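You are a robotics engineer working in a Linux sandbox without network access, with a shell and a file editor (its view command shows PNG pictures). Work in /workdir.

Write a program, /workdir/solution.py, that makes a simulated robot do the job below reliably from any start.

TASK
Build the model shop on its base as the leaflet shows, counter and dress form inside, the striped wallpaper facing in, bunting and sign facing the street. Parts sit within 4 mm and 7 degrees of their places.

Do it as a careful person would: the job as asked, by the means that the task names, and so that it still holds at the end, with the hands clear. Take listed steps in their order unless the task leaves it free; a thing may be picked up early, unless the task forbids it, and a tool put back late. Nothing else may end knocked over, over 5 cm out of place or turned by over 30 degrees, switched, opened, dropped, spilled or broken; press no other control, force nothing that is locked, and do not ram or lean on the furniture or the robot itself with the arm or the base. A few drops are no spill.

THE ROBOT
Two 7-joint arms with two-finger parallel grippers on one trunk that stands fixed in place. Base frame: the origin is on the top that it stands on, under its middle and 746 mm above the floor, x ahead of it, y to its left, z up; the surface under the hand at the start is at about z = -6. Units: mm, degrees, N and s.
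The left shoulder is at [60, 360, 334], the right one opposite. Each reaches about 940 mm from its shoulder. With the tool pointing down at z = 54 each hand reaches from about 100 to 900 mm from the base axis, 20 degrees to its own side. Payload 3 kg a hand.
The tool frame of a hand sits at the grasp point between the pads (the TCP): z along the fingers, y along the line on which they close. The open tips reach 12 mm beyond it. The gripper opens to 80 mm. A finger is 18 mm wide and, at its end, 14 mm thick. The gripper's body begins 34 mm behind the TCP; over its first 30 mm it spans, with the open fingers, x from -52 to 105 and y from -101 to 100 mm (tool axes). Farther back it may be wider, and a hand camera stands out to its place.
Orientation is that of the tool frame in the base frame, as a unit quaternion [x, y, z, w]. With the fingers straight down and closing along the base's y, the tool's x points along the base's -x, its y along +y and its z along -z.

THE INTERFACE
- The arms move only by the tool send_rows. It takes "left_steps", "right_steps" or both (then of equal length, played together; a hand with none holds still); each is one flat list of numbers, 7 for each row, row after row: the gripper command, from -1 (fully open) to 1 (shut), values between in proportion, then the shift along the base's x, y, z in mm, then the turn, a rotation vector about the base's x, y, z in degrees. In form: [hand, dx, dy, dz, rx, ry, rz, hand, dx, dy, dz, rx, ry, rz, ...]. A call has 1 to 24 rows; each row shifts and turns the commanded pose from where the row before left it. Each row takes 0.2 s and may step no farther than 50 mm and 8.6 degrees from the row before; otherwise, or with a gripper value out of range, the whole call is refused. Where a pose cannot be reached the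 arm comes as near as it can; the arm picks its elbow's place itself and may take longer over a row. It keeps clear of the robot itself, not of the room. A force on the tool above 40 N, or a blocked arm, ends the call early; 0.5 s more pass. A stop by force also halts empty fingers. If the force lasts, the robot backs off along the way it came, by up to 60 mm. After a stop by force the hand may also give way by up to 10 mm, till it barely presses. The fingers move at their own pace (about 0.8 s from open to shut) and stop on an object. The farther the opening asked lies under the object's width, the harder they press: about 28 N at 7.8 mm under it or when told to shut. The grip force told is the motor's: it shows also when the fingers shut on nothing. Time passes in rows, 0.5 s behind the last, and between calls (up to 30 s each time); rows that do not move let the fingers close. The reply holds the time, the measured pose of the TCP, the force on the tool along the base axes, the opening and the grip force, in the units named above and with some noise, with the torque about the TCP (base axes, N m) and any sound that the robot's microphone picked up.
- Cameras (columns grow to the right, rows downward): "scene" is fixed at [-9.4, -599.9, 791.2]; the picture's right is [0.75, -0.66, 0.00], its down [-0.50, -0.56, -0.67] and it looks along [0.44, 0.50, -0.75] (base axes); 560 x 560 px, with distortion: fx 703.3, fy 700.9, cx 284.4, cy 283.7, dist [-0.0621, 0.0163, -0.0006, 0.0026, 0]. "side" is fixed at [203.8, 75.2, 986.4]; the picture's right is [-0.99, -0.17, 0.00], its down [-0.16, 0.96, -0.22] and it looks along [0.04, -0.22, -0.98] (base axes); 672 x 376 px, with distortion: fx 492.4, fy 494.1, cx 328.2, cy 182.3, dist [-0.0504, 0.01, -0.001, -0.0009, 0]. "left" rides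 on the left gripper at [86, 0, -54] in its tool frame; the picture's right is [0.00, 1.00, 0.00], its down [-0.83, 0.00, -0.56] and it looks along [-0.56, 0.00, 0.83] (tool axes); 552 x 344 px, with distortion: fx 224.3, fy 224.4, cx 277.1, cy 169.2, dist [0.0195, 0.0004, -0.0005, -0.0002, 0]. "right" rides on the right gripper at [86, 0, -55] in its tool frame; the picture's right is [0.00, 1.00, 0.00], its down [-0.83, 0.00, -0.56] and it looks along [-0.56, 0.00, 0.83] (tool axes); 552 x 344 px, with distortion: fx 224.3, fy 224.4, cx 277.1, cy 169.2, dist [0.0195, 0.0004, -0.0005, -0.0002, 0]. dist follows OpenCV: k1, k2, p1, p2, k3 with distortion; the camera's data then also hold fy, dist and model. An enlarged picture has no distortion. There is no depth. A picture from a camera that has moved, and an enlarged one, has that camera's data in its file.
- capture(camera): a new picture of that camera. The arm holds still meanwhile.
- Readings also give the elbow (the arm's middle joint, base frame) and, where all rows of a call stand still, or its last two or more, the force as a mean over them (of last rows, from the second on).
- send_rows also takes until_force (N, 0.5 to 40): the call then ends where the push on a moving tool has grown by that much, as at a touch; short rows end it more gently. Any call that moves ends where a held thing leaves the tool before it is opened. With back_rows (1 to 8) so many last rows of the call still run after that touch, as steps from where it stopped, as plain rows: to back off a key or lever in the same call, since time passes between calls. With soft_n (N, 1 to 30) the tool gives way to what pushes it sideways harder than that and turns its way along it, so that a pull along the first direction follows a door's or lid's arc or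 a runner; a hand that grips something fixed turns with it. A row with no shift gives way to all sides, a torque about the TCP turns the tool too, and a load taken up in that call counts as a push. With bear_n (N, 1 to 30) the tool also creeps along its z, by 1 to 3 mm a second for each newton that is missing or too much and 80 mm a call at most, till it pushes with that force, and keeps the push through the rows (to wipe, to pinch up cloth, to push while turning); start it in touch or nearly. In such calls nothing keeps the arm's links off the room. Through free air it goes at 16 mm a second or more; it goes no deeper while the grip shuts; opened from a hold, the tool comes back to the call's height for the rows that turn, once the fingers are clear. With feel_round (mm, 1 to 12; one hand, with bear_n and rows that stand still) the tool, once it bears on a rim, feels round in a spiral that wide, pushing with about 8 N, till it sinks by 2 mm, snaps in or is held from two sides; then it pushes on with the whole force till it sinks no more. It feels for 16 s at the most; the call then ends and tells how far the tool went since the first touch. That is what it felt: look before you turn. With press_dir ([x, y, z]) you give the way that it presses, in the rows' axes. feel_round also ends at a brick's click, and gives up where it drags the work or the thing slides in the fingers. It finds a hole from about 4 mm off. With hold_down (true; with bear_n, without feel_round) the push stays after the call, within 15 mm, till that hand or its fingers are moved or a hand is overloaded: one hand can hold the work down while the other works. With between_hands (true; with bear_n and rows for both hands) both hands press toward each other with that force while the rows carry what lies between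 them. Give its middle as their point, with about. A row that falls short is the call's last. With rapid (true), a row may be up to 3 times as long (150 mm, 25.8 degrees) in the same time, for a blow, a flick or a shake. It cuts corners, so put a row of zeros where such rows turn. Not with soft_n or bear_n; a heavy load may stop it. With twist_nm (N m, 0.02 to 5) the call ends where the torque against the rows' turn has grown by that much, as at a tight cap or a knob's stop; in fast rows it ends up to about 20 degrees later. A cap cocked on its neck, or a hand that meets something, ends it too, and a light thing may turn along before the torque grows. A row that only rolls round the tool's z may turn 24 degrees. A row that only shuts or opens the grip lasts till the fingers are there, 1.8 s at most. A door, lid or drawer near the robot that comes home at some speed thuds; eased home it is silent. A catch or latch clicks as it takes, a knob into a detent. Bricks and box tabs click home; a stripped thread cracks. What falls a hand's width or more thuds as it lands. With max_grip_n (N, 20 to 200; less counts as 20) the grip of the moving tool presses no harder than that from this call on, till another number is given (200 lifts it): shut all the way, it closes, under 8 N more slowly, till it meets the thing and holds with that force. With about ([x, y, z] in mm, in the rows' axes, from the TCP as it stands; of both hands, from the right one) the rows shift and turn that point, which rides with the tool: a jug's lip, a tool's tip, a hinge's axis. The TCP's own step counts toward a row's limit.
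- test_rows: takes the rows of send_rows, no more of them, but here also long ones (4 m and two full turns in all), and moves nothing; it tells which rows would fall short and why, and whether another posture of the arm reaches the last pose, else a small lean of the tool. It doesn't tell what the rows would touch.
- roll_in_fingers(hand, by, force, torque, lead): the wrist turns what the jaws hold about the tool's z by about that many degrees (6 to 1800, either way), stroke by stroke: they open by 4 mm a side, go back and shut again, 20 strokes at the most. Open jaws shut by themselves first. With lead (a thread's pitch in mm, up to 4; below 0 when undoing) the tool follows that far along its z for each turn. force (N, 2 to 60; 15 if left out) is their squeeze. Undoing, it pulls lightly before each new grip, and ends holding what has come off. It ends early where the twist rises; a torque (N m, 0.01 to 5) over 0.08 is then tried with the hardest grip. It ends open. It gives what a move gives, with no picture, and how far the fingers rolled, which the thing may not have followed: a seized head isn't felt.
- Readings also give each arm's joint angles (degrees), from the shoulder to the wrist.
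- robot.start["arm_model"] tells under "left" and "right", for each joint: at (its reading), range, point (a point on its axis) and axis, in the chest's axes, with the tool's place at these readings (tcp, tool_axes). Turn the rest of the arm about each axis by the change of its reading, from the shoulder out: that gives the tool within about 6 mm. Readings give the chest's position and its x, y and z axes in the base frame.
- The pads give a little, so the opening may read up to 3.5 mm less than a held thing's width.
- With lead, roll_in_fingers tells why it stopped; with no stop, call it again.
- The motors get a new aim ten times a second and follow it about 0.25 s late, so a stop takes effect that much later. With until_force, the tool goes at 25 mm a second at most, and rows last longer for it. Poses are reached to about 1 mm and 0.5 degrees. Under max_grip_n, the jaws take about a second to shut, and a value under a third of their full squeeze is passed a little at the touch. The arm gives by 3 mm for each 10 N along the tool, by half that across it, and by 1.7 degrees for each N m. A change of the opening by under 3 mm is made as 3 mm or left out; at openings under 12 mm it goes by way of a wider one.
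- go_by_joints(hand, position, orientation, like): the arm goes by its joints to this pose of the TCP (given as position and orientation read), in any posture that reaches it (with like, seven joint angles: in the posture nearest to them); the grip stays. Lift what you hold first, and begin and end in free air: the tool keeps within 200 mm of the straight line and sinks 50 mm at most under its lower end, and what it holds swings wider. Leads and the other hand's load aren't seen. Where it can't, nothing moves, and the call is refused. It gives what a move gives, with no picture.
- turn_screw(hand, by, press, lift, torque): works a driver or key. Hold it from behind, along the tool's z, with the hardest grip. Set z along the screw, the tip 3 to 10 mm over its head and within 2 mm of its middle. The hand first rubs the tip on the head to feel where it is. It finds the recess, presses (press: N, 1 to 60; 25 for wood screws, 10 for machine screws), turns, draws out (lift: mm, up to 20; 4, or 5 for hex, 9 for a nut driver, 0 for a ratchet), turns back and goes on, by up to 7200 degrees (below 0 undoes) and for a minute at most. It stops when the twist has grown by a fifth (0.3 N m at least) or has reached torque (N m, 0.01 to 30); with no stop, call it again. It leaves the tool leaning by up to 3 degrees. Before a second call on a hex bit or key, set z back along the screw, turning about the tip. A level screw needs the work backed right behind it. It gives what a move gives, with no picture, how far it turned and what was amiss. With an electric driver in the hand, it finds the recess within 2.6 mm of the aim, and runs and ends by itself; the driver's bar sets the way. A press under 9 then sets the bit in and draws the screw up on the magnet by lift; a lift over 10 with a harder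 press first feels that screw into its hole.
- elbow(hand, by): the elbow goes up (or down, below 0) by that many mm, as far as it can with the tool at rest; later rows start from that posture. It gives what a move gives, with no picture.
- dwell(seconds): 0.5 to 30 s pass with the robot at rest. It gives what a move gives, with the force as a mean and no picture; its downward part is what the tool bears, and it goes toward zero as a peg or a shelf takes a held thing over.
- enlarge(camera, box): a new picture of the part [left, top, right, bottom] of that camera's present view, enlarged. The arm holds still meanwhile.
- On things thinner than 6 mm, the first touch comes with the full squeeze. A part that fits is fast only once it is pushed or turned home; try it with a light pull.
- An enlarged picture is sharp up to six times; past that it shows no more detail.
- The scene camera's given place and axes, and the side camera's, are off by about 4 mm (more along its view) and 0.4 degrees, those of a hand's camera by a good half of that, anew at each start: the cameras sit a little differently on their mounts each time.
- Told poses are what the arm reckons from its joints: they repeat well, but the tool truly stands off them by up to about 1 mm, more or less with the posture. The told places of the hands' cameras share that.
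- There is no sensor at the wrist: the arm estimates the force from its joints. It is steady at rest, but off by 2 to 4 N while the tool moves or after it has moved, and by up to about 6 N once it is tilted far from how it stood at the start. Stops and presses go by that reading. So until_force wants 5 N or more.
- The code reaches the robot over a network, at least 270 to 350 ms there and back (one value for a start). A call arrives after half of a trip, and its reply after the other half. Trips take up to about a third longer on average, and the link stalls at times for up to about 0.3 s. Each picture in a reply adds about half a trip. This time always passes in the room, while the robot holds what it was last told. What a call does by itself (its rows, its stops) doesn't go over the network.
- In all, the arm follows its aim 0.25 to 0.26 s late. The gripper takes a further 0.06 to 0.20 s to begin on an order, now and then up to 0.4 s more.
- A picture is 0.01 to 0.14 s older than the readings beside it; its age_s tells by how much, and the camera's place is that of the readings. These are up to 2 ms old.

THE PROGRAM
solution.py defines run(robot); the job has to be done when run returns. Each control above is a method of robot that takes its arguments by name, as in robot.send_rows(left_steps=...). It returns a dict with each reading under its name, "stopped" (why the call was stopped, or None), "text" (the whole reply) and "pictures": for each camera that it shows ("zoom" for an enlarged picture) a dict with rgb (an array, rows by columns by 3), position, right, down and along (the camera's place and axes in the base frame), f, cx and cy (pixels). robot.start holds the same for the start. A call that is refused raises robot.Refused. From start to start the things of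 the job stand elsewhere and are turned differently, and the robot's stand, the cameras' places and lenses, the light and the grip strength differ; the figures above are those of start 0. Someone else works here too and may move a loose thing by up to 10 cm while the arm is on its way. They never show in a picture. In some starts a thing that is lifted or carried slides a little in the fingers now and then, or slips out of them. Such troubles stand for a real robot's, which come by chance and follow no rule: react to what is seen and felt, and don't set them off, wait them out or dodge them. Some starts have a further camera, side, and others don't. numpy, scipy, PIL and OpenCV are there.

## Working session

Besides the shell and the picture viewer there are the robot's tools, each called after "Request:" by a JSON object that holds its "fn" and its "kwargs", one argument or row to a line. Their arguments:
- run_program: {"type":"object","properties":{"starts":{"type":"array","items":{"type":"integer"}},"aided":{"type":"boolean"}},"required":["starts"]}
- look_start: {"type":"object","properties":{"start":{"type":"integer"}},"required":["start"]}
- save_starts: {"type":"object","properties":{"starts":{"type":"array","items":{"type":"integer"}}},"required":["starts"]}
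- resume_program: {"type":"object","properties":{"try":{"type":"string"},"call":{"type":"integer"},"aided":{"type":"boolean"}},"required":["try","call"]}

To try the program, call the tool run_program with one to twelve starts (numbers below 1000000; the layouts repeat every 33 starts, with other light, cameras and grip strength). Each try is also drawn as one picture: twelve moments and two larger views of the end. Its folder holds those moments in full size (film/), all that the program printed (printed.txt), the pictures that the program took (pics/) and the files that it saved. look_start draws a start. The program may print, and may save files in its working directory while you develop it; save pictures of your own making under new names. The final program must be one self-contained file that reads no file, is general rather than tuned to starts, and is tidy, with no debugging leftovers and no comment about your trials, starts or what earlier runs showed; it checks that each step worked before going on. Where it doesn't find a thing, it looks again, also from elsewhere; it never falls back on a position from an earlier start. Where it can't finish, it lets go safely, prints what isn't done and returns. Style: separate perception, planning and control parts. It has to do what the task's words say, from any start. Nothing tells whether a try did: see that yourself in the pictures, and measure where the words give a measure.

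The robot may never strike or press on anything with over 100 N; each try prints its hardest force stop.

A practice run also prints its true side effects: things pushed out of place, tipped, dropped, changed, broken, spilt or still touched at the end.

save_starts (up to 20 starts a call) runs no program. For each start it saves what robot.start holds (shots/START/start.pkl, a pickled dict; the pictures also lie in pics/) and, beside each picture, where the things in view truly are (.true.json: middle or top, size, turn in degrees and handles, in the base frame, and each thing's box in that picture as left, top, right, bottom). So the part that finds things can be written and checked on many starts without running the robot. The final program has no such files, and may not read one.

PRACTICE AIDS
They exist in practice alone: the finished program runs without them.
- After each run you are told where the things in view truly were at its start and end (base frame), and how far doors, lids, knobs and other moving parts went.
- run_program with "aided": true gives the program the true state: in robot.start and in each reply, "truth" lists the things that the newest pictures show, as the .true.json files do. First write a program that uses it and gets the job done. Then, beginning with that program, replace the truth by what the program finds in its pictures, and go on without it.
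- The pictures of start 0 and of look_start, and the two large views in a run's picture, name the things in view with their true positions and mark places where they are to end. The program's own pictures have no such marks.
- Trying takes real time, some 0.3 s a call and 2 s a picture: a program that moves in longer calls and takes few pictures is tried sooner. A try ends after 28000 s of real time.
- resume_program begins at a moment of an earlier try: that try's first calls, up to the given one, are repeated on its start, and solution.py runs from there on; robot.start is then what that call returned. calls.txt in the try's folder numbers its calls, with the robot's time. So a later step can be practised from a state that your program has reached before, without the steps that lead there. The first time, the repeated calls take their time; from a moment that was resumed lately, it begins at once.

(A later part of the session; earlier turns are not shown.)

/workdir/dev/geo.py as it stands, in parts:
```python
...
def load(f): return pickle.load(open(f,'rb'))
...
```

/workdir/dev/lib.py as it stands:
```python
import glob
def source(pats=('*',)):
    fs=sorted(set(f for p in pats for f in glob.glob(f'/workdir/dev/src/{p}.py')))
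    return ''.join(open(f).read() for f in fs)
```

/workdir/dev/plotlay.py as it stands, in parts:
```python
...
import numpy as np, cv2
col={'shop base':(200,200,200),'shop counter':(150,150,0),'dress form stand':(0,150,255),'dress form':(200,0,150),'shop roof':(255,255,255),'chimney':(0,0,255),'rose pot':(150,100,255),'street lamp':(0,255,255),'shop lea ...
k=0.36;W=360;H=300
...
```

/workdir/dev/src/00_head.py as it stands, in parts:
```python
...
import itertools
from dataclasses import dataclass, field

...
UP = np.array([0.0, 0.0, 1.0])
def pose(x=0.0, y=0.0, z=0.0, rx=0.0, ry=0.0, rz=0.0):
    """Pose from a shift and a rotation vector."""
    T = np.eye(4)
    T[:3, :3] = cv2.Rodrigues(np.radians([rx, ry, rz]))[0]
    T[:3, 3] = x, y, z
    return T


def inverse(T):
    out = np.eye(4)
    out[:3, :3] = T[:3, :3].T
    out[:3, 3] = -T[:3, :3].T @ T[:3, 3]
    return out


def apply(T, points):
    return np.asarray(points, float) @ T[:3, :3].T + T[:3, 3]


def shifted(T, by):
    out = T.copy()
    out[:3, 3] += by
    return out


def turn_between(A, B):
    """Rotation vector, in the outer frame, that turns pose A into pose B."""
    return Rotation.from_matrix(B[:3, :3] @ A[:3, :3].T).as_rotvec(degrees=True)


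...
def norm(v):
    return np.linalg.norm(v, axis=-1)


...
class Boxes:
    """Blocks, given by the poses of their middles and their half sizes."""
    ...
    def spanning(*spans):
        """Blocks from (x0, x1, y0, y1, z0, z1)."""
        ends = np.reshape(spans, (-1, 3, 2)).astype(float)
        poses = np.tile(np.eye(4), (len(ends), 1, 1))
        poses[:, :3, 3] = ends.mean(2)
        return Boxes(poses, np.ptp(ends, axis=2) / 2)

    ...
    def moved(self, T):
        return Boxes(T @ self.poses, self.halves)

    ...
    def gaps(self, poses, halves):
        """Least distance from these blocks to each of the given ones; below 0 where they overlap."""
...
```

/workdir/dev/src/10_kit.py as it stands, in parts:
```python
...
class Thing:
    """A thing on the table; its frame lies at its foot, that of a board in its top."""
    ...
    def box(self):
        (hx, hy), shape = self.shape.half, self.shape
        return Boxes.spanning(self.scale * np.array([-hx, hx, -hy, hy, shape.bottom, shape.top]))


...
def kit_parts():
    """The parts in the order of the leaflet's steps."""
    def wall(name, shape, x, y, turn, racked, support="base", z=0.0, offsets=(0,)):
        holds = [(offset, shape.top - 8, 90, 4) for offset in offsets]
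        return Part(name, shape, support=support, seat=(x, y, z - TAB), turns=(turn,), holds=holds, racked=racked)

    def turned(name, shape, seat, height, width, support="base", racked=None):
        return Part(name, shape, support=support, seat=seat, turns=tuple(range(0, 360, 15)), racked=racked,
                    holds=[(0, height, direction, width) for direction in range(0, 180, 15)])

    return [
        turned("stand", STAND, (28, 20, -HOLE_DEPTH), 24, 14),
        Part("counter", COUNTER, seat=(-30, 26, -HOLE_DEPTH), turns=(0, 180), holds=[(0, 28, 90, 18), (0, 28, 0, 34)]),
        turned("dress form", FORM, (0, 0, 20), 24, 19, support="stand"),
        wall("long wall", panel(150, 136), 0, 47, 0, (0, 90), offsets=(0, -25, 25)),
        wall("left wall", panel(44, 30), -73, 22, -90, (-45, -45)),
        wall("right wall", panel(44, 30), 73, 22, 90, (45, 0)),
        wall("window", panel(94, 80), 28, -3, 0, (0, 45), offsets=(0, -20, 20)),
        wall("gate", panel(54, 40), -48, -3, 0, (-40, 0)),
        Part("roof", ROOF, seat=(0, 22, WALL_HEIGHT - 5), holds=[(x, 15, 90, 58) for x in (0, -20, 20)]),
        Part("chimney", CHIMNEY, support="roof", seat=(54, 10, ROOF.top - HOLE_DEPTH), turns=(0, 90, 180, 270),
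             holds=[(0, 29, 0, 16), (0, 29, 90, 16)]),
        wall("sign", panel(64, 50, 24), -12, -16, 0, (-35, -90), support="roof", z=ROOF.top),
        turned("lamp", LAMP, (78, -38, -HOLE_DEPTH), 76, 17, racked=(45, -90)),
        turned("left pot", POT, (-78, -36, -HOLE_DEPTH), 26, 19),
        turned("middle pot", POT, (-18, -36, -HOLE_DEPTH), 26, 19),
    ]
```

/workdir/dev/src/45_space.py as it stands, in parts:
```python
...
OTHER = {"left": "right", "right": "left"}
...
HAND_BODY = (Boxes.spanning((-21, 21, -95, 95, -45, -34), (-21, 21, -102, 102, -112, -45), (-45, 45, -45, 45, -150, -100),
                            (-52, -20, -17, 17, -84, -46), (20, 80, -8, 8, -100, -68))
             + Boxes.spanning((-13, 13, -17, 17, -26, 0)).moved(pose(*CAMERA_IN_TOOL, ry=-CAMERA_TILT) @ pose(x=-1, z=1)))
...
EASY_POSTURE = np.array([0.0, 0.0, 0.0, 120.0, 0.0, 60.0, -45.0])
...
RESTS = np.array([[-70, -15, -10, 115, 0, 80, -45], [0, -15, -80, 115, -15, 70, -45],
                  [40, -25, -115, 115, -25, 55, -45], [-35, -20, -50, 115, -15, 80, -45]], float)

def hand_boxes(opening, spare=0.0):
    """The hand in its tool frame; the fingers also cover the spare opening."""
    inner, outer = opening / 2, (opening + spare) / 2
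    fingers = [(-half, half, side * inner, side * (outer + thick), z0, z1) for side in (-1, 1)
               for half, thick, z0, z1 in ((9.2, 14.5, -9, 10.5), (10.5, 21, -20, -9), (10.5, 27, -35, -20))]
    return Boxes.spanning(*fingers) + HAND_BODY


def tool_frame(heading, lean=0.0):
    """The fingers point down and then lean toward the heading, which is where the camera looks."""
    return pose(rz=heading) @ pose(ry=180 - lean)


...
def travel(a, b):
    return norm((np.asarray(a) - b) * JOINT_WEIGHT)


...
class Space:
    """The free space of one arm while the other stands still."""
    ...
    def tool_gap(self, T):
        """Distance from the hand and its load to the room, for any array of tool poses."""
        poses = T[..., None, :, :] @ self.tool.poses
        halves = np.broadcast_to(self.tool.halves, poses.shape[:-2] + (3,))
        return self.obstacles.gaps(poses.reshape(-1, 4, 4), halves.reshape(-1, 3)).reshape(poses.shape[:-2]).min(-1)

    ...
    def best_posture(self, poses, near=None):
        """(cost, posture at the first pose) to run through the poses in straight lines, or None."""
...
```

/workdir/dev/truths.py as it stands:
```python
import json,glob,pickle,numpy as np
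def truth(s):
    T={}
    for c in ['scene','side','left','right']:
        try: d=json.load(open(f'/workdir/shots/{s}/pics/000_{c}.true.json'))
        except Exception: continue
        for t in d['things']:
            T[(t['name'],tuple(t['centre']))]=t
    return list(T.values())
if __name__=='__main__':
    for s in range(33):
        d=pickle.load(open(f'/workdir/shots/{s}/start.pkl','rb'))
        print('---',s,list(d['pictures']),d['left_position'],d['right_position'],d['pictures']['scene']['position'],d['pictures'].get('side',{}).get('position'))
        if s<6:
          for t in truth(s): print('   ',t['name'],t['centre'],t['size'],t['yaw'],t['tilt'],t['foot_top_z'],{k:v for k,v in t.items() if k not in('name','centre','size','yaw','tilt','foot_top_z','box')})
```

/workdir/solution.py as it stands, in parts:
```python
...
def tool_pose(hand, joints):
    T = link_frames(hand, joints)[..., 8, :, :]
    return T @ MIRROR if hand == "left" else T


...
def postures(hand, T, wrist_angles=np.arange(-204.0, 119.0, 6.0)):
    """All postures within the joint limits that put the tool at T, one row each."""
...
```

View /workdir/tmp/m.png

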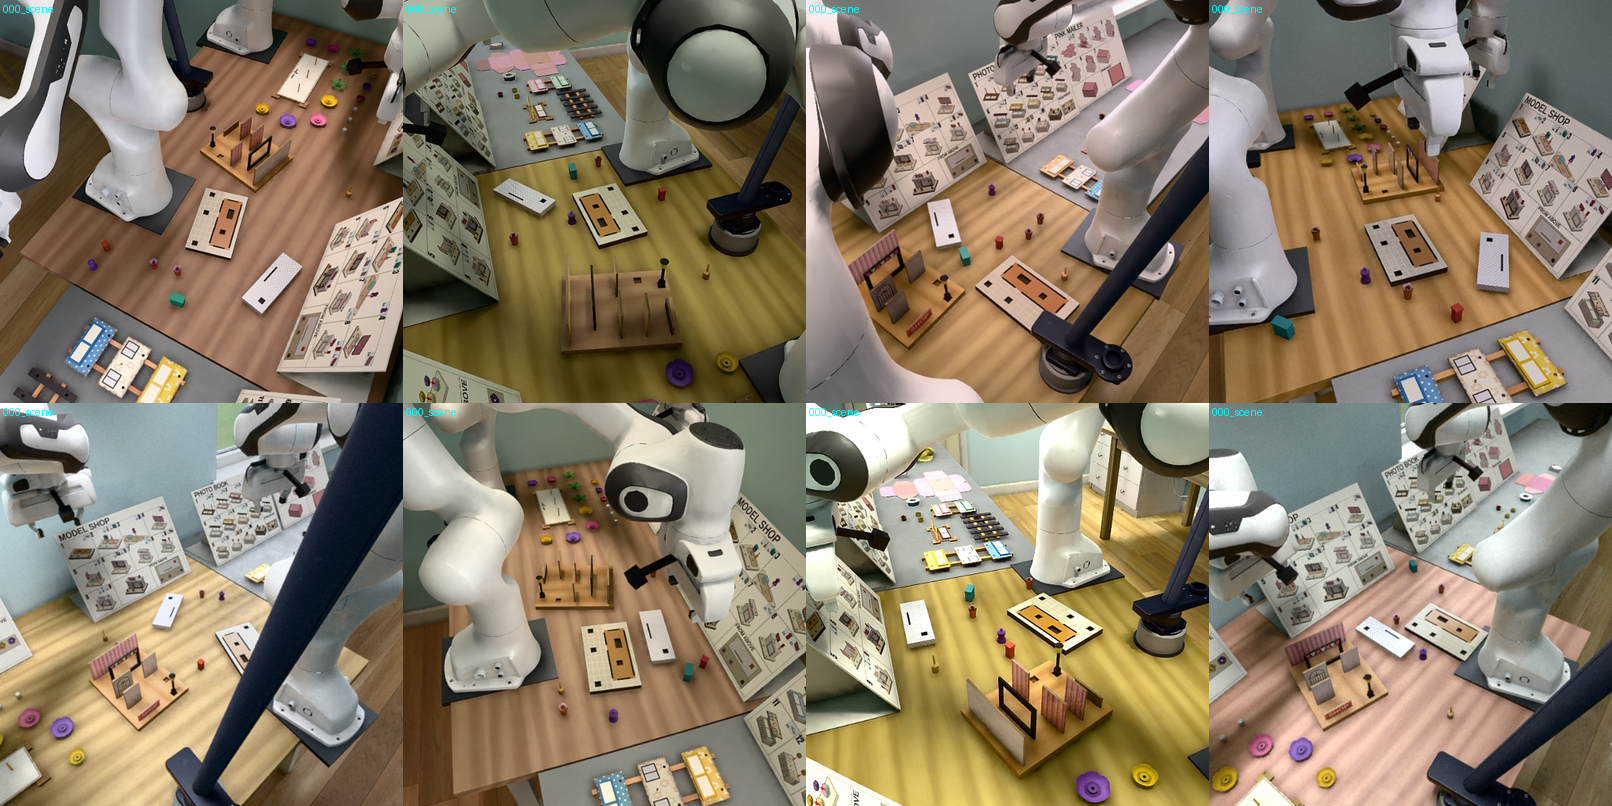

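```bash
cd /workdir && python3 - <<'EOF'
s=open('dev/src/45_space.py').read()
a=s.index('RESTS = ');b=s.index('def hand_boxes')
s=s[:a]+'''RESTS = {"left": np.array([[8, -32, 0, 140, 0, 72, -30]], float),
         "right": np.array([[-41, -28, -19, 138, -9, 69, -9], [-79, -25, 0, 137, 0, 68, -35],
                            [0, -45, -50, 136, -33, 79, 12]], float)}


'''+s[b:]
open('dev/src/45_space.py','w').write(s)
EOF
cat > dev/src/20_world.py <<'EOF'
class World:
    """What is known of the table and of the things on it."""

    def __init__(self):
        self.table = 0.0
        self.backdrop = Boxes.spanning((480, 900, -1200, 900, -10, 250))
        self.base, self.rack = Thing("base", BASE), Thing("rack", RACK)
        self.parts = kit_parts()
        self.things = {thing.name: thing for thing in [self.base, self.rack, *self.parts]}

    def set_scale(self, scale):
        for thing in self.things.values():
            thing.scale = scale

    def seat(self, part):
        """Where the part belongs, before its turn."""
        return self.things[part.support].at(*part.seat)

    def floor(self):
        """What the finger tips may come close to: the table and the boards."""
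        boxes = Boxes.spanning((-1000, 1000, -1500, 1500, self.table - 100, self.table))
        for board in (self.base, self.rack):
            if board.pose is not None:
                boxes += board.box().moved(board.pose)
        return boxes

    def clutter(self, without=()):
        boxes = self.backdrop
        for part in self.parts:
            if part.pose is not None and part not in without:
                boxes += part.box().moved(part.pose)
        return boxes


EOF
cat > dev/src/50_plan.py <<'EOF'
# =============================================================================
# Planning: grasps
# =============================================================================

LEANS = (0, 15, -15, 28, -28, 40, -40, 52, -52)


@dataclass
class Plan:
    """How a part gets from where it is to its goal. grip is the tool's pose in the part's frame."""
    cost: float
    hand: str
    grip: np.ndarray
    width: float
    turn: float
    pick: tuple
    place: tuple


def grips(part, lean):
    for x, z, direction, width in part.holds:
        for side in (-90, 90):
            yield pose(x * part.scale, 0, z * part.scale) @ tool_frame(direction + side, lean), width * part.scale


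class Planner:
    def __init__(self, world):
        self.world = world

    def lift(self, foot_z):
        """How far a part must rise from this height to pass over everything near it."""
        return max(45.0, self.world.table + 115 * self.world.base.scale + 20 - foot_z)

    def access(self, hand, T, tool, without, lift):
        """The best way straight down to the tool pose T: (cost, other arm's rest, posture above), or None."""
        world = self.world
        clutter, floor = world.clutter(without), world.floor()
        path = np.array([shifted(T, up * UP) for up in np.linspace(lift, 0, 6)])
        clearance = Space(hand, clutter, EASY_POSTURE, tool).tool_gap(path).min()
        if clearance < 2.5 or Space(hand, floor, EASY_POSTURE, tool).tool_gap(T) < 1.5:
            return None
        best = None
        for k, rest in enumerate(RESTS[OTHER[hand]]):
            found = Space(hand, clutter + floor, rest, tool).best_posture(path[[0, 3, 5]])
            if found:
                cost = found[0] + 0.3 * k + (max(14 - clearance, 0) / 6) ** 2
                if best is None or cost < best[0]:
                    best = cost, rest, found[1]
                if found[0] < 1.5:
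                    break
        return best

    def plans(self, part, goal, turns, hands=("right", "left")):
        """Ways to carry the part to the goal, turned by one of the turns; the best first."""
        without = [part] + [self.world.things[part.support]] * part.shape.round
        known, plans = {}, []

        def access(hand, foot, grip, width, spare):
            T = foot @ grip
            key = (hand, spare, round(width), *(T[:3].round(2) + 0.0).ravel())
            if key not in known:
                known[key] = self.access(hand, T, hand_boxes(width, spare), without, self.lift(foot[2, 3]))
            return known[key]

        for lean in LEANS:
            penalty = (lean / 25) ** 2
            if plans and min(plan.cost for plan in plans) < penalty + 1.5:
                break
            for (grip, width), hand in itertools.product(grips(part, lean), hands):
                body = HAND_BODY.moved(grip)
                if part.box().gaps(body.poses, body.halves).min() < 5:
                    continue
                places = [(found, turn) for turn in turns
                          if (found := access(hand, goal @ pose(rz=turn), grip, width, 8))]
                pick = places and access(hand, part.pose, grip, width, 14)
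                if pick:
                    place, turn = min(places, key=lambda p: p[0][0] + travel(p[0][2], pick[2]) / 400)
                    cost = (penalty + pick[0] + place[0] + travel(place[2], pick[2]) / 400
                            + abs(grip[0, 3]) / 25 + (width > 30) * 0.5)
                    plans.append(Plan(cost, hand, grip, width, turn, pick[1:], place[1:]))
        return sorted(plans, key=lambda plan: plan.cost)


EOF
cat > dev/tw.py <<'EOF'
# development only: fill a World from the truth
def fill_world(W,T,leaf_x=None):
    by={}
    for t in T: by.setdefault(t['name'],[]).append(t)
    b=by['shop base'][0]; s=b['size'][0]/190; W.set_scale(s); W.table=b['foot_top_z'][0]
    P=lambda t,z=None: pose(t['centre'][0],t['centre'][1],W.table if z is None else z,rz=t['yaw'])
    W.base.pose=P(b,W.table+14*s)
    lw=by['long shop wall'][0]; W.rack.pose=P(lw,W.table+14*s)@pose(0,-90*s,0)
    for n,m in dict(stand='dress form stand',counter='shop counter',roof='shop roof',chimney='chimney').items(): W.things[n].pose=P(by[m][0])
    W.things['dress form'].pose=P(by['dress form'][0])
    for n,t in zip(['left pot','middle pot'],by['rose pot']): W.things[n].pose=P(t)
    for p in W.parts:
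        if p.racked: p.pose=W.rack.at(*p.racked,-(HOLE_DEPTH if p.shape.round else TAB))
    l=by.get('shop leaflet')
    if l:
        l=l[0]; F=pose(l['centre'][0],l['centre'][1],W.table,rz=l['yaw']+90)@pose(-l['size'][1]/2)
    else: F=pose(leaf_x,-200,W.table)
    W.backdrop=Boxes.spanning((0,200,-1500,1500,-30,305)).moved(F@pose(ry=31))+Boxes.spanning((-500,1000,800,900,-10,1500))
EOF
cat > dev/feas.py <<'EOF'
import sys,time,pickle;sys.path.insert(0,'/workdir/dev')
from lib import source
from truths import truth
exec(source(['00*','10*','20*','40*','45*','50*']));exec(open('/workdir/dev/tw.py').read())
np.set_printoptions(suppress=True,linewidth=150)
for s in map(int,sys.argv[1:]):
    T=truth(s);W=World();fill_world(W,T,max([t['centre'][0] for t in T if t['name']!='shop leaflet'])+65);P=Planner(W);t0=time.time();out=[]
    for p in W.parts:
        pl=P.plans(p,W.seat(p),p.turns)
        if pl:
            q=pl[0];lean=np.degrees(np.arcsin(-q.grip[2,0]))
            out.append(f"{p.name[:6]}:{q.hand[0]}{lean:.0f}/{q.cost:.1f}");p.pose=W.seat(p)@pose(rz=q.turn)
        else: out.append(f"{p.name.upper()}:NONE");p.pose=W.seat(p)@pose(rz=p.turns[0])
    print(s,f'{time.time()-t0:.0f}s',' '.join(out),flush=True)
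EOF
export OMP_NUM_THREADS=1; (python3 dev/feas.py $(seq 0 2 32) > tmp/f0.txt & python3 dev/feas.py $(seq 1 2 31) > tmp/f1.txt; wait); sort -n tmp/f0.txt tmp/f1.txt
```

```text
0 5s stand:l15/1.7 counte:l0/1.4 dress :l0/1.5 long w:l15/1.8 left w:l0/1.6 right :l15/2.0 window:l15/2.7 gate:l0/0.9 ROOF:NONE chimne:r-52/6.6 sign:l0/3.0 lamp:l0/0.8 left p:r-28/1.9 middle:r40/5.1
1 8s stand:l15/2.4 COUNTER:NONE dress :r-40/3.5 long w:l15/2.7 left w:l0/2.0 right :r-15/11.3 window:l15/5.1 gate:l0/2.6 ROOF:NONE chimne:r-52/7.6 sign:l0/5.5 lamp:l15/7.0 LEFT POT:NONE MIDDLE POT:NONE
2 7s stand:l-15/3.4 counte:l15/2.2 dress :l0/0.8 long w:l0/1.5 left w:r0/2.2 right :l0/1.7 window:l0/2.1 gate:l0/1.5 ROOF:NONE chimne:l0/2.2 sign:l0/6.3 lamp:l0/2.9 left p:l-28/2.6 middle:l-40/10.6
3 6s stand:l0/0.9 counte:l28/5.4 dress :l15/1.7 long w:l0/1.4 left w:r0/1.4 right :l0/1.2 window:l0/1.9 gate:l0/0.9 ROOF:NONE chimne:r-40/5.4 sign:l0/4.2 lamp:l0/1.2 left p:r-40/5.0 middle:l-40/6.9
4 7s stand:l15/1.5 counte:l-28/3.8 dress :l15/2.0 long w:l0/1.2 left w:l0/1.4 right :l-15/2.2 window:l0/2.3 gate:l0/0.8 ROOF:NONE chimne:l0/1.3 sign:l0/2.7 LAMP:NONE left p:l-28/3.8 middle:r40/5.1
5 7s stand:l0/1.2 counte:r-40/6.6 dress :l15/2.5 long w:l0/2.3 left w:l0/3.8 right :l0/3.0 window:l-15/4.0 gate:l0/2.8 ROOF:NONE chimne:l15/4.0 sign:l-15/12.3 lamp:l15/4.2 LEFT POT:NONE MIDDLE POT:NONE
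6 8s stand:l15/2.1 counte:l0/2.1 dress :r-40/3.7 long w:l0/2.1 left w:l0/1.2 right :r-15/2.8 window:l0/3.3 gate:l0/1.1 ROOF:NONE chimne:r-15/2.9 sign:l0/3.5 lamp:l15/5.2 left p:r-40/10.2 MIDDLE POT:NONE
7 6s stand:l0/0.8 counte:r-28/7.3 dress :l15/2.7 long w:l0/1.2 left w:l0/1.8 right :r0/2.0 window:l0/1.9 gate:l0/1.2 ROOF:NONE chimne:l15/4.4 sign:r0/4.3 lamp:l0/1.0 left p:l-28/4.1 middle:l40/8.2
8 6s stand:l0/1.0 counte:r-15/2.6 dress :l15/1.9 long w:l0/1.9 left w:l-15/2.5 right :l0/2.0 window:l0/2.7 gate:l-15/1.7 ROOF:NONE chimne:r-15/3.7 sign:l-15/7.7 lamp:l0/1.6 left p:l-15/4.1 middle:l-40/6.8
9 8s stand:r15/1.2 counte:r-52/8.8 dress :l15/2.7 long w:l0/1.4 left w:l0/1.0 right :r15/1.8 window:l0/2.3 gate:l0/1.0 ROOF:NONE chimne:r0/1.9 sign:l0/3.3 lamp:l-15/4.5 left p:r-40/6.7 middle:l28/7.4
10 6s stand:l15/2.6 counte:r-28/3.4 dress :l15/2.2 long w:l15/3.5 left w:l0/2.9 right :l15/4.4 window:l0/3.5 gate:l0/1.6 ROOF:NONE chimne:r-52/11.3 sign:l0/4.4 lamp:l15/1.4 left p:r-28/1.9 middle:r-40/4.6
11 5s stand:r0/1.7 counte:r0/0.8 dress :r15/1.3 long w:l0/0.9 left w:l0/1.0 right :l0/1.5 window:l0/1.9 gate:l0/1.0 ROOF:NONE chimne:r0/1.7 sign:l0/3.1 lamp:l0/1.1 left p:l-28/2.6 middle:r-40/8.5
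12 6s stand:l15/1.4 counte:l-15/2.1 dress :r28/2.3 long w:r0/1.5 left w:l0/1.6 right :l0/2.0 window:l0/2.7 gate:l-15/1.6 ROOF:NONE chimne:l0/1.9 SIGN:NONE lamp:l0/1.2 left p:r-28/3.2 middle:l-40/7.6
13 5s stand:l0/0.8 counte:l28/4.7 dress :l0/1.3 long w:l0/1.4 left w:r0/0.9 right :l0/1.1 window:l0/1.9 gate:r0/0.9 ROOF:NONE chimne:r-40/6.2 sign:r0/4.3 lamp:l0/1.1 left p:l-28/4.2 middle:l-40/7.1
14 7s stand:l15/1.9 counte:r-40/3.3 dress :l0/1.5 long w:l0/1.8 left w:l0/1.1 right :l0/2.1 window:l0/2.6 gate:l0/1.3 ROOF:NONE chimne:r-52/7.1 sign:l0/3.3 lamp:l0/2.1 left p:r-28/6.1 MIDDLE POT:NONE
15 6s stand:r15/2.8 counte:l-28/3.9 dress :l0/0.9 long w:l-15/1.8 left w:r0/2.1 right :l0/1.1 window:l0/2.3 gate:r0/1.4 ROOF:NONE chimne:l0/1.9 sign:r0/4.8 lamp:l0/1.2 left p:l-28/3.8 middle:r-52/6.4
16 8s stand:l-15/2.0 counte:r-52/9.2 dress :r-28/3.5 long w:l-15/3.0 LEFT WALL:NONE right :l15/2.8 window:l0/4.7 gate:l15/5.0 ROOF:NONE chimne:l-15/3.8 SIGN:NONE lamp:l15/3.5 LEFT POT:NONE MIDDLE POT:NONE
17 8s stand:l15/2.4 counte:l15/2.2 dress :r-40/4.5 long w:l0/2.0 left w:l0/1.3 right :l0/5.0 window:l0/4.2 gate:l15/2.1 ROOF:NONE chimne:r-28/4.6 sign:l0/4.2 lamp:l15/6.2 LEFT POT:NONE MIDDLE POT:NONE
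18 5s stand:l0/10.0 counte:l15/1.6 dress :l0/1.1 long w:l15/3.1 left w:l-15/3.1 right :l0/1.5 window:l0/3.4 gate:l0/1.5 ROOF:NONE chimne:l0/2.6 sign:l0/5.6 lamp:l0/1.1 left p:r-15/2.7 middle:r-28/4.5
19 6s STAND:NONE counte:r28/5.7 dress :r28/2.7 long w:l15/3.9 left w:l0/2.3 right :r-15/12.5 window:l15/5.5 gate:l0/2.6 ROOF:NONE chimne:r-15/3.8 sign:l15/6.0 LAMP:NONE LEFT POT:NONE MIDDLE POT:NONE
20 7s stand:l0/0.9 counte:l0/1.4 dress :l15/1.7 long w:l0/2.9 left w:l-15/6.2 right :l0/2.2 window:r15/2.9 gate:l-28/3.5 ROOF:NONE chimne:l0/1.5 sign:r-15/7.2 lamp:r0/1.5 left p:l-28/5.3 middle:l-40/6.0
21 5s stand:l0/0.7 counte:l0/2.4 dress :r15/1.4 long w:l0/0.9 left w:r0/0.9 right :l0/1.1 window:l0/1.9 gate:r0/0.8 ROOF:NONE chimne:l0/1.2 sign:l0/4.1 lamp:l0/0.9 left p:r-28/2.8 middle:l-40/6.6
22 4s stand:l0/1.5 counte:l-15/2.0 dress :l0/1.1 long w:l0/2.0 left w:l0/2.1 right :l0/1.6 window:l0/2.6 gate:l0/1.5 ROOF:NONE chimne:l-15/4.4 sign:r-15/5.0 lamp:l0/1.2 left p:l-15/2.6 middle:l-40/5.6
23 5s stand:l-15/1.8 counte:l0/1.6 dress :l15/2.0 long w:l15/1.9 left w:l0/1.3 right :l15/3.1 window:l15/2.6 gate:l0/1.0 ROOF:NONE chimne:l-15/4.1 sign:l0/3.1 lamp:l15/1.8 left p:r-28/2.1 middle:r40/5.3
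24 5s stand:l0/1.2 counte:l15/3.1 dress :l15/2.3 long w:l0/1.4 left w:l0/1.2 right :l0/1.7 window:l0/2.1 gate:l0/0.8 ROOF:NONE chimne:r-52/10.4 sign:l0/2.8 lamp:l0/2.3 left p:l-28/2.7 MIDDLE POT:NONE
25 6s stand:l0/1.5 counte:l15/3.2 dress :l0/1.1 long w:l0/3.0 left w:l-15/3.3 right :l0/1.7 window:l-15/3.1 gate:l0/1.7 ROOF:NONE chimne:l0/2.6 sign:l0/5.7 lamp:l0/2.0 left p:l-15/3.3 middle:r-40/5.2
26 4s stand:l0/0.8 counte:l0/1.7 dress :l0/0.8 long w:l0/0.8 left w:l0/1.8 right :l0/1.9 window:l0/2.2 gate:l0/1.3 ROOF:NONE chimne:l28/3.5 sign:l0/4.0 lamp:l15/4.3 LEFT POT:NONE MIDDLE POT:NONE
27 5s stand:l15/1.9 counte:l15/4.6 dress :l0/1.2 long w:l0/0.9 left w:l0/0.8 right :l0/1.2 window:l0/1.9 gate:l0/0.6 ROOF:NONE chimne:l0/3.8 sign:l0/3.8 lamp:l0/1.4 left p:l-28/2.9 middle:l-40/7.8
29 7s stand:r-15/1.9 counte:r-15/1.8 dress :l15/2.5 long w:l0/0.9 left w:r0/1.1 right :l0/1.3 window:l0/1.7 gate:l0/0.7 ROOF:NONE chimne:l0/2.1 sign:l0/2.5 lamp:l0/1.9 left p:r-40/4.7 middle:l28/6.9
31 6s stand:l0/1.5 counte:l15/4.5 dress :l15/1.9 long w:l0/1.2 left w:r0/1.6 right :l0/1.5 window:l0/1.8 gate:l0/1.8 ROOF:NONE CHIMNEY:NONE sign:r0/5.7 lamp:l0/3.0 left p:l-28/3.7 middle:r-52/10.5Traceback (most recent call last):
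  File "/workdir/dev/feas.py", line 7, in <module>
    T=truth(s);W=World();fill_world(W,T,max([t['centre'][0] for t in T if t['name']!='shop leaflet'])+65);P=Planner(W);t0=time.time();out=[]
                         ~~~~~~~~~~^^^^^^^^^^^^^^^^^^^^^^^^^^^^^^^^^^^^^^^^^^^^^^^^^^^^^^^^^^^^^^^^^^^^^^
  File "<string>", line 9, in fill_world
KeyError: 'chimney'
```

```bash
cd /workdir && sed -i 's/holds=\[(x, 15, 90, 58)/holds=[(x, 18, 90, 58)/' dev/src/10_kit.py && cat > dev/src/30_picture.py <<'EOF'
# =============================================================================
# Perception: pictures
# =============================================================================

class Picture:
    """A picture of a hand's camera. mount is the camera's error on the hand, which calibration fills in."""

    def __init__(self, data, hand, tool, opening, mount):
        self.hand, self.tool, self.opening, self.mount = hand, tool, opening, mount
        self.rgb = np.asarray(data["rgb"], np.uint8)
        self.focal, self.centre = data["f"], np.array([data["cx"], data["cy"]])
        self.size = np.array(self.rgb.shape[1::-1])
        self.told = np.eye(4)
        self.told[:3, :3] = Rotation.from_matrix(np.c_[data["right"], data["down"], data["along"]]).as_matrix()
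        self.told[:3, 3] = data["position"]

    @property
    def camera(self):
        return self.told @ pose(*self.mount)

    @cached_property
    def light(self):
        """Linear in the light that fell, so that blurred edges lie where they should."""
        return (self.rgb.astype(np.float32) / 255) ** 2.2

    def pixels(self, seen):
        """Pixels of points that are given in the camera's frame."""
        return self.centre + self.focal * seen[..., :2] / np.maximum(seen[..., 2:], 1.0)

    def project(self, points):
        return self.pixels(apply(inverse(self.camera), points))

    def inside(self, pixels, border=0.0):
        return ((pixels > border) & (pixels < self.size - 1 - border)).all(-1)

    def on_level(self, pixels, z):
        """Where the rays through these pixels meet the level z."""
        camera = self.camera
        flat = (np.asarray(pixels, float) - self.centre) / self.focal
        rays = np.concatenate([flat, np.ones_like(flat[..., :1])], -1) @ camera[:3, :3].T
        return camera[:3, 3] + rays * (z - camera[2, 3]) / np.minimum(rays[..., 2:], -1e-3)

    def sample(self, image, pixels):
        rows = pixels.reshape(-1, pixels.shape[-2], 2).astype(np.float32)
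        values = cv2.remap(image, rows[..., 0], rows[..., 1], cv2.INTER_LINEAR, borderMode=cv2.BORDER_REPLICATE)
        return values.reshape(pixels.shape[:-1] + image.shape[2:])


EOF
sed -i 's/^from dataclasses import dataclass, field$/from dataclasses import dataclass\nfrom functools import cached_property/' dev/src/00_head.py
cat > dev/src/60_rig.py <<'EOF'
# =============================================================================
# Control
# =============================================================================

class Trouble(Exception):
    """A step did not go as planned."""


class Rig:
    """The robot's controls, in poses and postures."""

    def __init__(self, robot):
        self.robot, self.reply = robot, robot.start
        self.opening = {hand: 80.0 for hand in OTHER}
        self.mount = {hand: np.zeros(6) for hand in OTHER}
        self.lens, self.camera_in_tool = {}, {}
        for hand in OTHER:
            self.lens[hand] = self.picture(hand, robot.start["pictures"][hand])
            self.camera_in_tool[hand] = inverse(self.pose(hand)) @ self.lens[hand].told

    def pose(self, hand):
        T = pose(*self.reply[hand + "_position"])
        T[:3, :3] = Rotation.from_quat(self.reply[hand + "_orientation"]).as_matrix()
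        return T

    def joints(self, hand):
        return np.array(self.reply[hand + "_joint angles"])

    def width(self, hand):
        return self.reply[hand + "_width"]

    def force(self, hand):
        return np.array(self.reply[hand + "_contact_force"])

    def send(self, hand, rows, **options):
        steps = [float(value) for row in rows for value in (1 - self.opening[hand] / 40, *row)]
        self.reply = self.robot.send_rows(**{hand + "_steps": steps}, **options)
        return self.reply["stopped"]

    def rows_to(self, hand, T, step):
        now = self.pose(hand)
        change = np.r_[T[:3, 3] - now[:3, 3], turn_between(now, T)]
        count = int(max(norm(change[:3]) / step, norm(change[3:]) / min(8, step / 2))) + 1
        return [change / count] * count

    def move(self, hand, T, step=30.0, touch=None):
        """Go straight to T in rows of this length; with touch, stop at that force. Tells whether it stopped."""
        rows = self.rows_to(hand, T, step)
        options = {"until_force": touch} if touch else {}
        return any(self.send(hand, rows[k:k + 24], **options) for k in range(0, len(rows), 24))

    def reaches(self, hand, T):
        rows = self.rows_to(hand, T, 30)
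        rows = [np.mean(rows, 0) * len(rows) / 6] * 6
        steps = [float(value) for row in rows for value in (1 - self.opening[hand] / 40, *row)]
        return "fall short" not in self.robot.test_rows(**{hand + "_steps": steps})["text"]

    def set_opening(self, hand, opening, force=None):
        self.opening[hand] = float(np.clip(opening, 0, 80))
        self.send(hand, [np.zeros(6)] * 3, **({"max_grip_n": force} if force else {}))
        return self.width(hand)

    def go(self, hand, joints):
        """One move by the joints; tells whether the arm got there."""
        T = tool_pose(hand, joints)
        try:
            self.reply = self.robot.go_by_joints(
                hand=hand, position=T[:3, 3].tolist(), like=joints.tolist(),
                orientation=Rotation.from_matrix(T[:3, :3]).as_quat().tolist())
        except self.robot.Refused:
            return False
        return not self.reply["stopped"]

    def picture(self, hand, data):
        return Picture(data, hand, self.pose(hand), self.width(hand), self.mount[hand])

    def enlarge(self, hand, box):
        self.reply = self.robot.enlarge(camera=hand, box=[int(round(edge)) for edge in box])
        return self.picture(hand, self.reply["pictures"]["zoom"])

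    def look(self, hand, points=None, most=5.0):
        """A picture of the hand's camera, enlarged round the points by this factor at most."""
        lens = self.lens[hand]
        if points is None:
            return self.enlarge(hand, (0, 0, *lens.size))
        pixels = lens.pixels(apply(inverse(self.pose(hand) @ self.camera_in_tool[hand]), points))
        low, high = np.clip([pixels.min(0), pixels.max(0)], 0, lens.size)
        half = lens.size / 2 * np.clip(((high - low + 10) / lens.size).max(), 1 / most, 1)
        middle = np.clip((low + high) / 2, half, lens.size - half)
        return self.enlarge(hand, (*(middle - half), *(middle + half)))


EOF
cat > dev/src/65_motion.py <<'EOF'
class Mover:
    """Moves the arms through the free space of the world."""

    def __init__(self, rig, world):
        self.rig, self.world = rig, world
        self.held = {hand: None for hand in OTHER}

    def space(self, hand, opening=None):
        tool, part = hand_boxes(self.rig.width(hand) if opening is None else opening), self.held[hand]
        if part:
            tool += part.box().moved(part.in_hand)
        obstacles = self.world.clutter(self.held.values()) + self.world.floor()
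        return Space(hand, obstacles, self.rig.joints(OTHER[hand]), tool)

    def go(self, hand, goal):
        """Take the arm to a posture along a free route."""
        for attempt in range(4):
            start = self.rig.joints(hand)
            if np.abs(start - goal).max() < 1:
                return
            route = self.space(hand).route(start, goal, attempt)
            if route is None:
                continue
            hops = []
            for a, b in zip([start] + route, route):
                count = int(travel(a, b) * (attempt + 1) / 110) + 1
                hops += list(np.linspace(a, b, count + 1)[1:])
            if all(self.rig.go(hand, hop) for hop in hops):
                return
        raise Trouble(f"no free way for the {hand} arm")

    def rise(self, hand, z):
        now = self.rig.pose(hand)
        if now[2, 3] < z:
            self.rig.move(hand, shifted(now, (z - now[2, 3]) * UP))


EOF
cat > dev/mk.py <<'EOF'
# python3 dev/mk.py exp.py  -> solution.py = src + tw + exp
import sys;sys.path.insert(0,'/workdir/dev')
from lib import source
s=source()
for f in sys.argv[1:]: s+='\n'+open(f).read()
compile(s,'s','exec');open('/workdir/solution.py','w').write(s)
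EOF
cat >> dev/tw.py <<'EOF'
import pickle
def keep(name,p,png=True):
    if png: cv2.imwrite(name+'.png',p.rgb[::-1,::-1,::-1])
    pickle.dump({k:v for k,v in p.__dict__.items() if k in('hand','tool','opening','mount','rgb','focal','centre','size','told')},open(name+'.pkl','wb'))
def fetch(f):
    p=Picture.__new__(Picture);p.__dict__.update(pickle.load(open(f,'rb')));return p
def say(rig,h,tag=''):
    r=rig.reply;print(tag,'t',r['time'],h,r[h+'_position'],'F',r[h+'_contact_force'],'T',r[h+'_wrist_torque'],'w',r[h+'_width'],r[h+'_gripper_force'],r['stopped'],[l for l in r['text'].split('\n') if not l.startswith(('left_','right_','chest','time','left joints','right joints','truth'))])
EOF
cat > dev/e_profile.py <<'EOF'
def run(robot):
    np.set_printoptions(suppress=True,precision=1,linewidth=150)
    rig=Rig(robot);W=World();fill_world(W,robot.start['truth'],560);P=Planner(W);M=Mover(rig,W)
    for h in OTHER: M.rise(h,380)
    M.go('left',RESTS['left'][0]);M.go('right',RESTS['right'][0])
    for name in ['stand','counter','dress form','left pot','lamp','chimney','roof','sign']:
        p=W.things[name];h='left';o='right';tag=name.replace(' ','_')
        best=None
        for grip,width in grips(p,0):
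            a=P.access(h,p.pose@grip,hand_boxes(width,14),[p],P.lift(p.pose[2,3]))
            if a and(best is None or a[0]<best[0][0]): best=a,grip,width
        if not best: print('no grasp',name);continue
        (c,rest,q),grip,width=best;T=p.pose@grip
        M.go(o,rest);rig.set_opening(h,width+14);M.go(h,q);print(name,q,rig.joints(h),rig.reaches(h,T))
        hi=rig.pose(h)
        rig.move(h,shifted(T,70*UP));keep(tag+'_look',rig.look(h,apply(p.pose,p.shape.rings.reshape(-1,3)*p.scale*1.3)))
        rig.move(h,T,touch=8);say(rig,h,'down');print(rig.joints(h))
        rig.set_opening(h,0,20);say(rig,h,'shut');Tg=rig.pose(h)
        p.in_hand=inverse(grip);M.held[h]=p
        rig.move(h,hi);say(rig,h,'up')
        keep(tag+'_own',rig.look(h,apply(rig.pose(h)@p.in_hand,p.shape.rings.reshape(-1,3)*p.scale*1.3)))
        S=shifted(tool_frame(0),(400,0,330));M.go(h,M.space(h).best_posture([S])[1])
        mid=apply(rig.pose(h)@p.in_hand,(0,0,p.shape.top*p.scale/2))
        for k,(tilt,spin) in enumerate([(90,0),(90,90),(125,90)]):
            if spin and k==1:
                r=M.space(h).best_posture([S@pose(rz=-90)],rig.joints(h));M.go(h,r[1])
            F=tool_frame(90,tilt-CAMERA_TILT);al=F[:3,:3]@[-.562,0,.827];d=230 if name!='roof' else 260
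            V=shifted(F,mid-d*al-F[:3,:3]@CAMERA_IN_TOOL)
            r=M.space(o).best_posture([V],rig.joints(o))
            if not r: print('no view',k);continue
            M.go(o,r[1]);keep(f'{tag}_v{k}',rig.look(o,apply(rig.pose(h)@p.in_hand,p.shape.rings.reshape(-1,3)*p.scale*1.15),6))
            pickle.dump((rig.pose(h),p.in_hand,p.scale),open(f'{tag}_v{k}_h.pkl','wb'))
            if k==0: M.go(o,rest)
        M.go(o,rest);M.go(h,q);rig.move(h,shifted(Tg,15*UP));rig.move(h,Tg,step=2,touch=8);say(rig,h,'back')
        rig.set_opening(h,width+14);M.held[h]=None;rig.move(h,hi)
EOF
python3 dev/mk.py dev/tw.py dev/e_profile.py
```

```text
(no output)
```

Request:
{"fn": "run_program", "kwargs": {
  "starts": [0],
  "aided": true
}}

```text
start 0: the program crashed; ended at 16 s after 10 calls; force stops 0; side effects: none; picture: runs/009_start0/film.png
truly, at the start (base frame, mm): shop base middle [209.0, -181.0, 2.0], turned 176.0 degrees; shop counter middle [185.0, 16.0, 11.0], turned -26.0 degrees; dress form stand middle [351.0, -349.0, 17.0], turned -163.0 degrees; dress form middle [481.0, -227.0, 12.0], turned 15.0 degrees; long shop wall middle [480.0, 95.0, 42.0], turned -78.0 degrees; short shop wall middle [329.0, 113.0, 42.0], turned -78.0 degrees; short shop wall middle [395.0, 28.0, 42.0], turned -78.0 degrees; gate panel middle [377.0, 117.0, 42.0], turned -78.0 degrees; window panel middle [432.0, 85.0, 42.0], turned -78.0 degrees; shop roof middle [458.0, -117.0, 4.0], turned 14.0 degrees; shop sign middle [283.0, 93.0, 17.0], turned -78.0 degrees; chimney middle [400.0, -410.0, 12.0], turned 180.0 degrees; rose pot middle [320.0, -71.0, 10.0], turned -118.0 degrees; rose pot middle [369.0, -298.0, 10.0], turned -177.0 degrees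; street lamp middle [301.0, 9.0, 45.0], turned -78.0 degrees; shop leaflet middle [692.0, -119.0, 122.0], turned -91.0 degrees
truly, at the end (base frame, mm): shop base middle [209.0, -181.0, 2.0], turned 176.0 degrees; shop counter middle [185.0, 16.0, 11.0], turned -26.0 degrees; dress form stand middle [351.0, -349.0, 17.0], turned -163.0 degrees; dress form middle [481.0, -227.0, 12.0], turned 15.0 degrees; long shop wall middle [480.0, 95.0, 42.0], turned -78.0 degrees; short shop wall middle [329.0, 113.0, 42.0], turned -78.0 degrees; short shop wall middle [395.0, 28.0, 42.0], turned -78.0 degrees; gate panel middle [377.0, 117.0, 42.0], turned -78.0 degrees; window panel middle [432.0, 85.0, 42.0], turned -78.0 degrees; shop roof middle [458.0, -117.0, 4.0], turned 14.0 degrees; shop sign middle [283.0, 93.0, 17.0], turned -78.0 degrees; chimney middle [400.0, -410.0, 12.0], turned 180.0 degrees; rose pot middle [320.0, -71.0, 10.0], turned -118.0 degrees; rose pot middle [369.0, -298.0, 10.0], turned -177.0 degrees; street lamp middle [301.0, 9.0, 45.0], turned -78.0 degrees; book page middle [389.0, -531.0, 7.0], turned -93.0 degrees
stand [ 54.   53.5  22.   64.8 -19.4  65.1 -42. ] [ 54.2  53.5  21.9  64.7 -19.5  65.4 -42. ] True
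Traceback (most recent call last):
  File "solution.py", line 799, in run
    rig.move(h,shifted(T,70*UP));keep(tag+'_look',rig.look(h,apply(p.pose,p.shape.rings.reshape(-1,3)*p.scale*1.3)))
                                                  ~~~~~~~~^^^^^^^^^^^^^^^^^^^^^^^^^^^^^^^^^^^^^^^^^^^^^^^^^^^^^^^^^
  File "solution.py", line 716, in look
    return self.enlarge(hand, (*(middle - half), *(middle + half)))
           ~~~~~~~~~~~~^^^^^^^^^^^^^^^^^^^^^^^^^^^^^^^^^^^^^^^^^^^^
  File "solution.py", line 705, in enlarge
    return self.picture(hand, self.reply["pictures"]["zoom"])
           ~~~~~~~~~~~~^^^^^^^^^^^^^^^^^^^^^^^^^^^^^^^^^^^^^^
  File "solution.py", line 701, in picture
    return Picture(data, hand, self.pose(hand), self.width(hand), self.mount[hand])
                               ~~~~~~~~~^^^^^^
  File "solution.py", line 648, in pose
    T = pose(*self.reply[hand + "_position"])
              ~~~~~~~~~~^^^^^^^^^^^^^^^^^^^^
KeyError: 'left_position'
```

```bash
cd /workdir && python3 - <<'EOF'
s=open('dev/src/60_rig.py').read()
s=s.replace('''        self.reply = self.robot.enlarge(camera=hand, box=[int(round(edge)) for edge in box])
        return self.picture(hand, self.reply["pictures"]["zoom"])''','''        reply = self.robot.enlarge(camera=hand, box=[int(round(edge)) for edge in box])
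        return self.picture(hand, reply["pictures"]["zoom"])''')
open('dev/src/60_rig.py','w').write(s)
EOF
python3 dev/mk.py dev/tw.py dev/e_profile.py
```

```text
(no output)
```

Request:
{"fn": "run_program", "kwargs": {
  "starts": [0],
  "aided": true
}}

```text
start 0: the program ran to its end; ended at 398 s after 185 calls; force stops 0; side effects: none; picture: runs/010_start0/film.png
truly, at the start (base frame, mm): shop base middle [209.0, -181.0, 2.0], turned 176.0 degrees; shop counter middle [185.0, 16.0, 11.0], turned -26.0 degrees; dress form stand middle [351.0, -349.0, 17.0], turned -163.0 degrees; dress form middle [481.0, -227.0, 12.0], turned 15.0 degrees; long shop wall middle [480.0, 95.0, 42.0], turned -78.0 degrees; short shop wall middle [329.0, 113.0, 42.0], turned -78.0 degrees; short shop wall middle [395.0, 28.0, 42.0], turned -78.0 degrees; gate panel middle [377.0, 117.0, 42.0], turned -78.0 degrees; window panel middle [432.0, 85.0, 42.0], turned -78.0 degrees; shop roof middle [458.0, -117.0, 4.0], turned 14.0 degrees; shop sign middle [283.0, 93.0, 17.0], turned -78.0 degrees; chimney middle [400.0, -410.0, 12.0], turned 180.0 degrees; rose pot middle [320.0, -71.0, 10.0], turned -118.0 degrees; rose pot middle [369.0, -298.0, 10.0], turned -177.0 degrees; street lamp middle [301.0, 9.0, 45.0], turned -78.0 degrees; shop leaflet middle [692.0, -119.0, 122.0], turned -91.0 degrees
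truly, at the end (base frame, mm): shop base middle [209.0, -181.0, 2.0], turned 176.0 degrees; shop counter middle [121.0, 5.0, 11.0], turned -162.0 degrees; dress form stand middle [351.0, -349.0, 17.0], turned -163.0 degrees; dress form middle [537.0, -224.0, 12.0], turned 19.0 degrees; long shop wall middle [480.0, 95.0, 42.0], turned -78.0 degrees; short shop wall middle [329.0, 113.0, 42.0], turned -78.0 degrees; short shop wall middle [395.0, 28.0, 42.0], turned -78.0 degrees; gate panel middle [377.0, 117.0, 42.0], turned -78.0 degrees; window panel middle [432.0, 85.0, 42.0], turned -78.0 degrees; shop roof middle [458.0, -116.0, 4.0], turned 14.0 degrees; shop sign middle [283.0, 93.0, 17.0], turned -78.0 degrees; chimney middle [400.0, -410.0, 12.0], turned 180.0 degrees; rose pot middle [321.0, -71.0, 10.0], turned -118.0 degrees; rose pot middle [369.0, -298.0, 10.0], turned -177.0 degrees; street lamp middle [300.0, 9.0, 45.0], turned -79.0 degrees; wall rack middle [385.0, 75.0, 2.0], turned -78.0 degrees
0.2, 0.5] T [-0.06, -0.21, -0.08] w 18.4 17.7 None []
up t 86.0 left [184.8, 15.8, 168.1] F [-0.7, -1.1, -0.5] T [0.09, -0.19, -0.14] w 18.4 17.4 None []
back t 136.1 left [184.9, 15.9, 24.4] F [-0.5, 0.4, 0.1] T [-0.1, -0.09, 0.03] w 0.0 7.2 None []
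dress form [ 38.9  43.2  20.2  82.6 -16.4  57.1 -42. ] [ 38.4  43.3  20.8  82.6 -16.8  57.1 -42. ] True
down t 152.1 left [481.0, -225.8, 18.5] F [0.7, 0.0, 0.1] T [0.12, -0.04, 0.06] w 32.8 0.0 None []
[ 40.8  57.5  17.3  79.7 -20.4  46.  -40.3]
shut t 154.5 left [480.9, -226.0, 18.9] F [0.7, 0.0, 0.1] T [0.12, -0.05, 0.05] w 0.0 0.0 None []
up t 156.3 left [481.0, -227.5, 162.4] F [-0.3, -0.5, -1.9] T [0.11, -0.09, -0.14] w 0.0 0.0 None []
back t 199.9 left [480.4, -226.2, 18.7] F [-1.4, -0.5, -0.8] T [0.01, -0.16, -0.08] w 0.0 0.1 None []
left pot [  17.9   10.4   40.3  136.4  -11.4   36.2 -186. ] [  15.1   10.9   43.2  136.4  -13.    36.2 -184.7] True
down t 215.7 left [320.1, -70.9, 21.8] F [-0.8, -0.2, -0.7] T [0.08, -0.2, 0.0] w 34.0 0.0 None []
[  29.6   32.4   24.3  132.2  -36.3   21.8 -168.4]
shut t 218.3 left [320.1, -70.9, 22.0] F [-0.8, -0.1, -0.7] T [0.07, -0.2, 0.0] w 18.8 17.3 None []
up t 220.3 left [319.9, -71.5, 164.6] F [-0.4, -0.1, -1.4] T [-0.11, -0.14, -0.06] w 18.8 16.7 None []
back t 266.2 left [320.3, -71.2, 21.7] F [-0.7, -0.5, -0.2] T [0.09, -0.04, 0.16] w 18.8 16.7 None []
lamp [ 13.3 -14.   43.2 148.9  14.2  42.3 -78. ] [ 14.5 -13.6  41.9 148.8  13.6  42.4 -77.6] True
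down t 280.8 left [302.3, 7.7, 79.6] F [0.0, 0.3, -0.3] T [-0.04, 0.02, 0.08] w 34.0 0.0 None []
[ 17.   14.4  33.8 149.9 -24.7  19.5 -49.7]
shut t 282.8 left [302.2, 7.7, 79.7] F [0.1, 0.5, -0.3] T [-0.05, 0.0, 0.08] w 16.8 18.6 None []
up t 284.6 left [301.3, 9.1, 218.9] F [-2.0, 0.0, -1.4] T [-0.11, -0.2, -0.05] w 16.8 18.1 None []
back t 332.5 left [301.0, 7.2, 79.8] F [-0.9, 0.8, 0.5] T [-0.16, -0.12, 0.11] w 16.8 18.9 None []
no grasp chimney
roof [  24.5   27.1   28.9  112.9  -18.4   44.4 -102. ] [  23.8   27.5   29.7  112.5  -18.8   45.  -101.9] True
down t 346.1 left [437.4, -121.6, 13.6] F [-1.2, -0.6, 0.0] T [0.02, -0.21, -0.07] w 75.6 0.1 None []
[ 29.8  43.8  21.4 109.7 -29.   31.6 -95.3]
shut t 348.1 left [437.4, -121.6, 13.7] F [-0.8, -0.3, -0.2] T [-0.02, -0.24, -0.09] w 62.0 17.0 None []
up t 350.0 left [437.9, -122.5, 156.2] F [-0.7, -1.1, -1.8] T [0.0, -0.18, -0.11] w 62.0 17.0 None []
back t 393.1 left [437.4, -121.9, 14.7] F [-1.9, 0.4, 4.7] T [0.0, -0.21, 0.06] w 61.6 16.4 None []
no grasp sign
```

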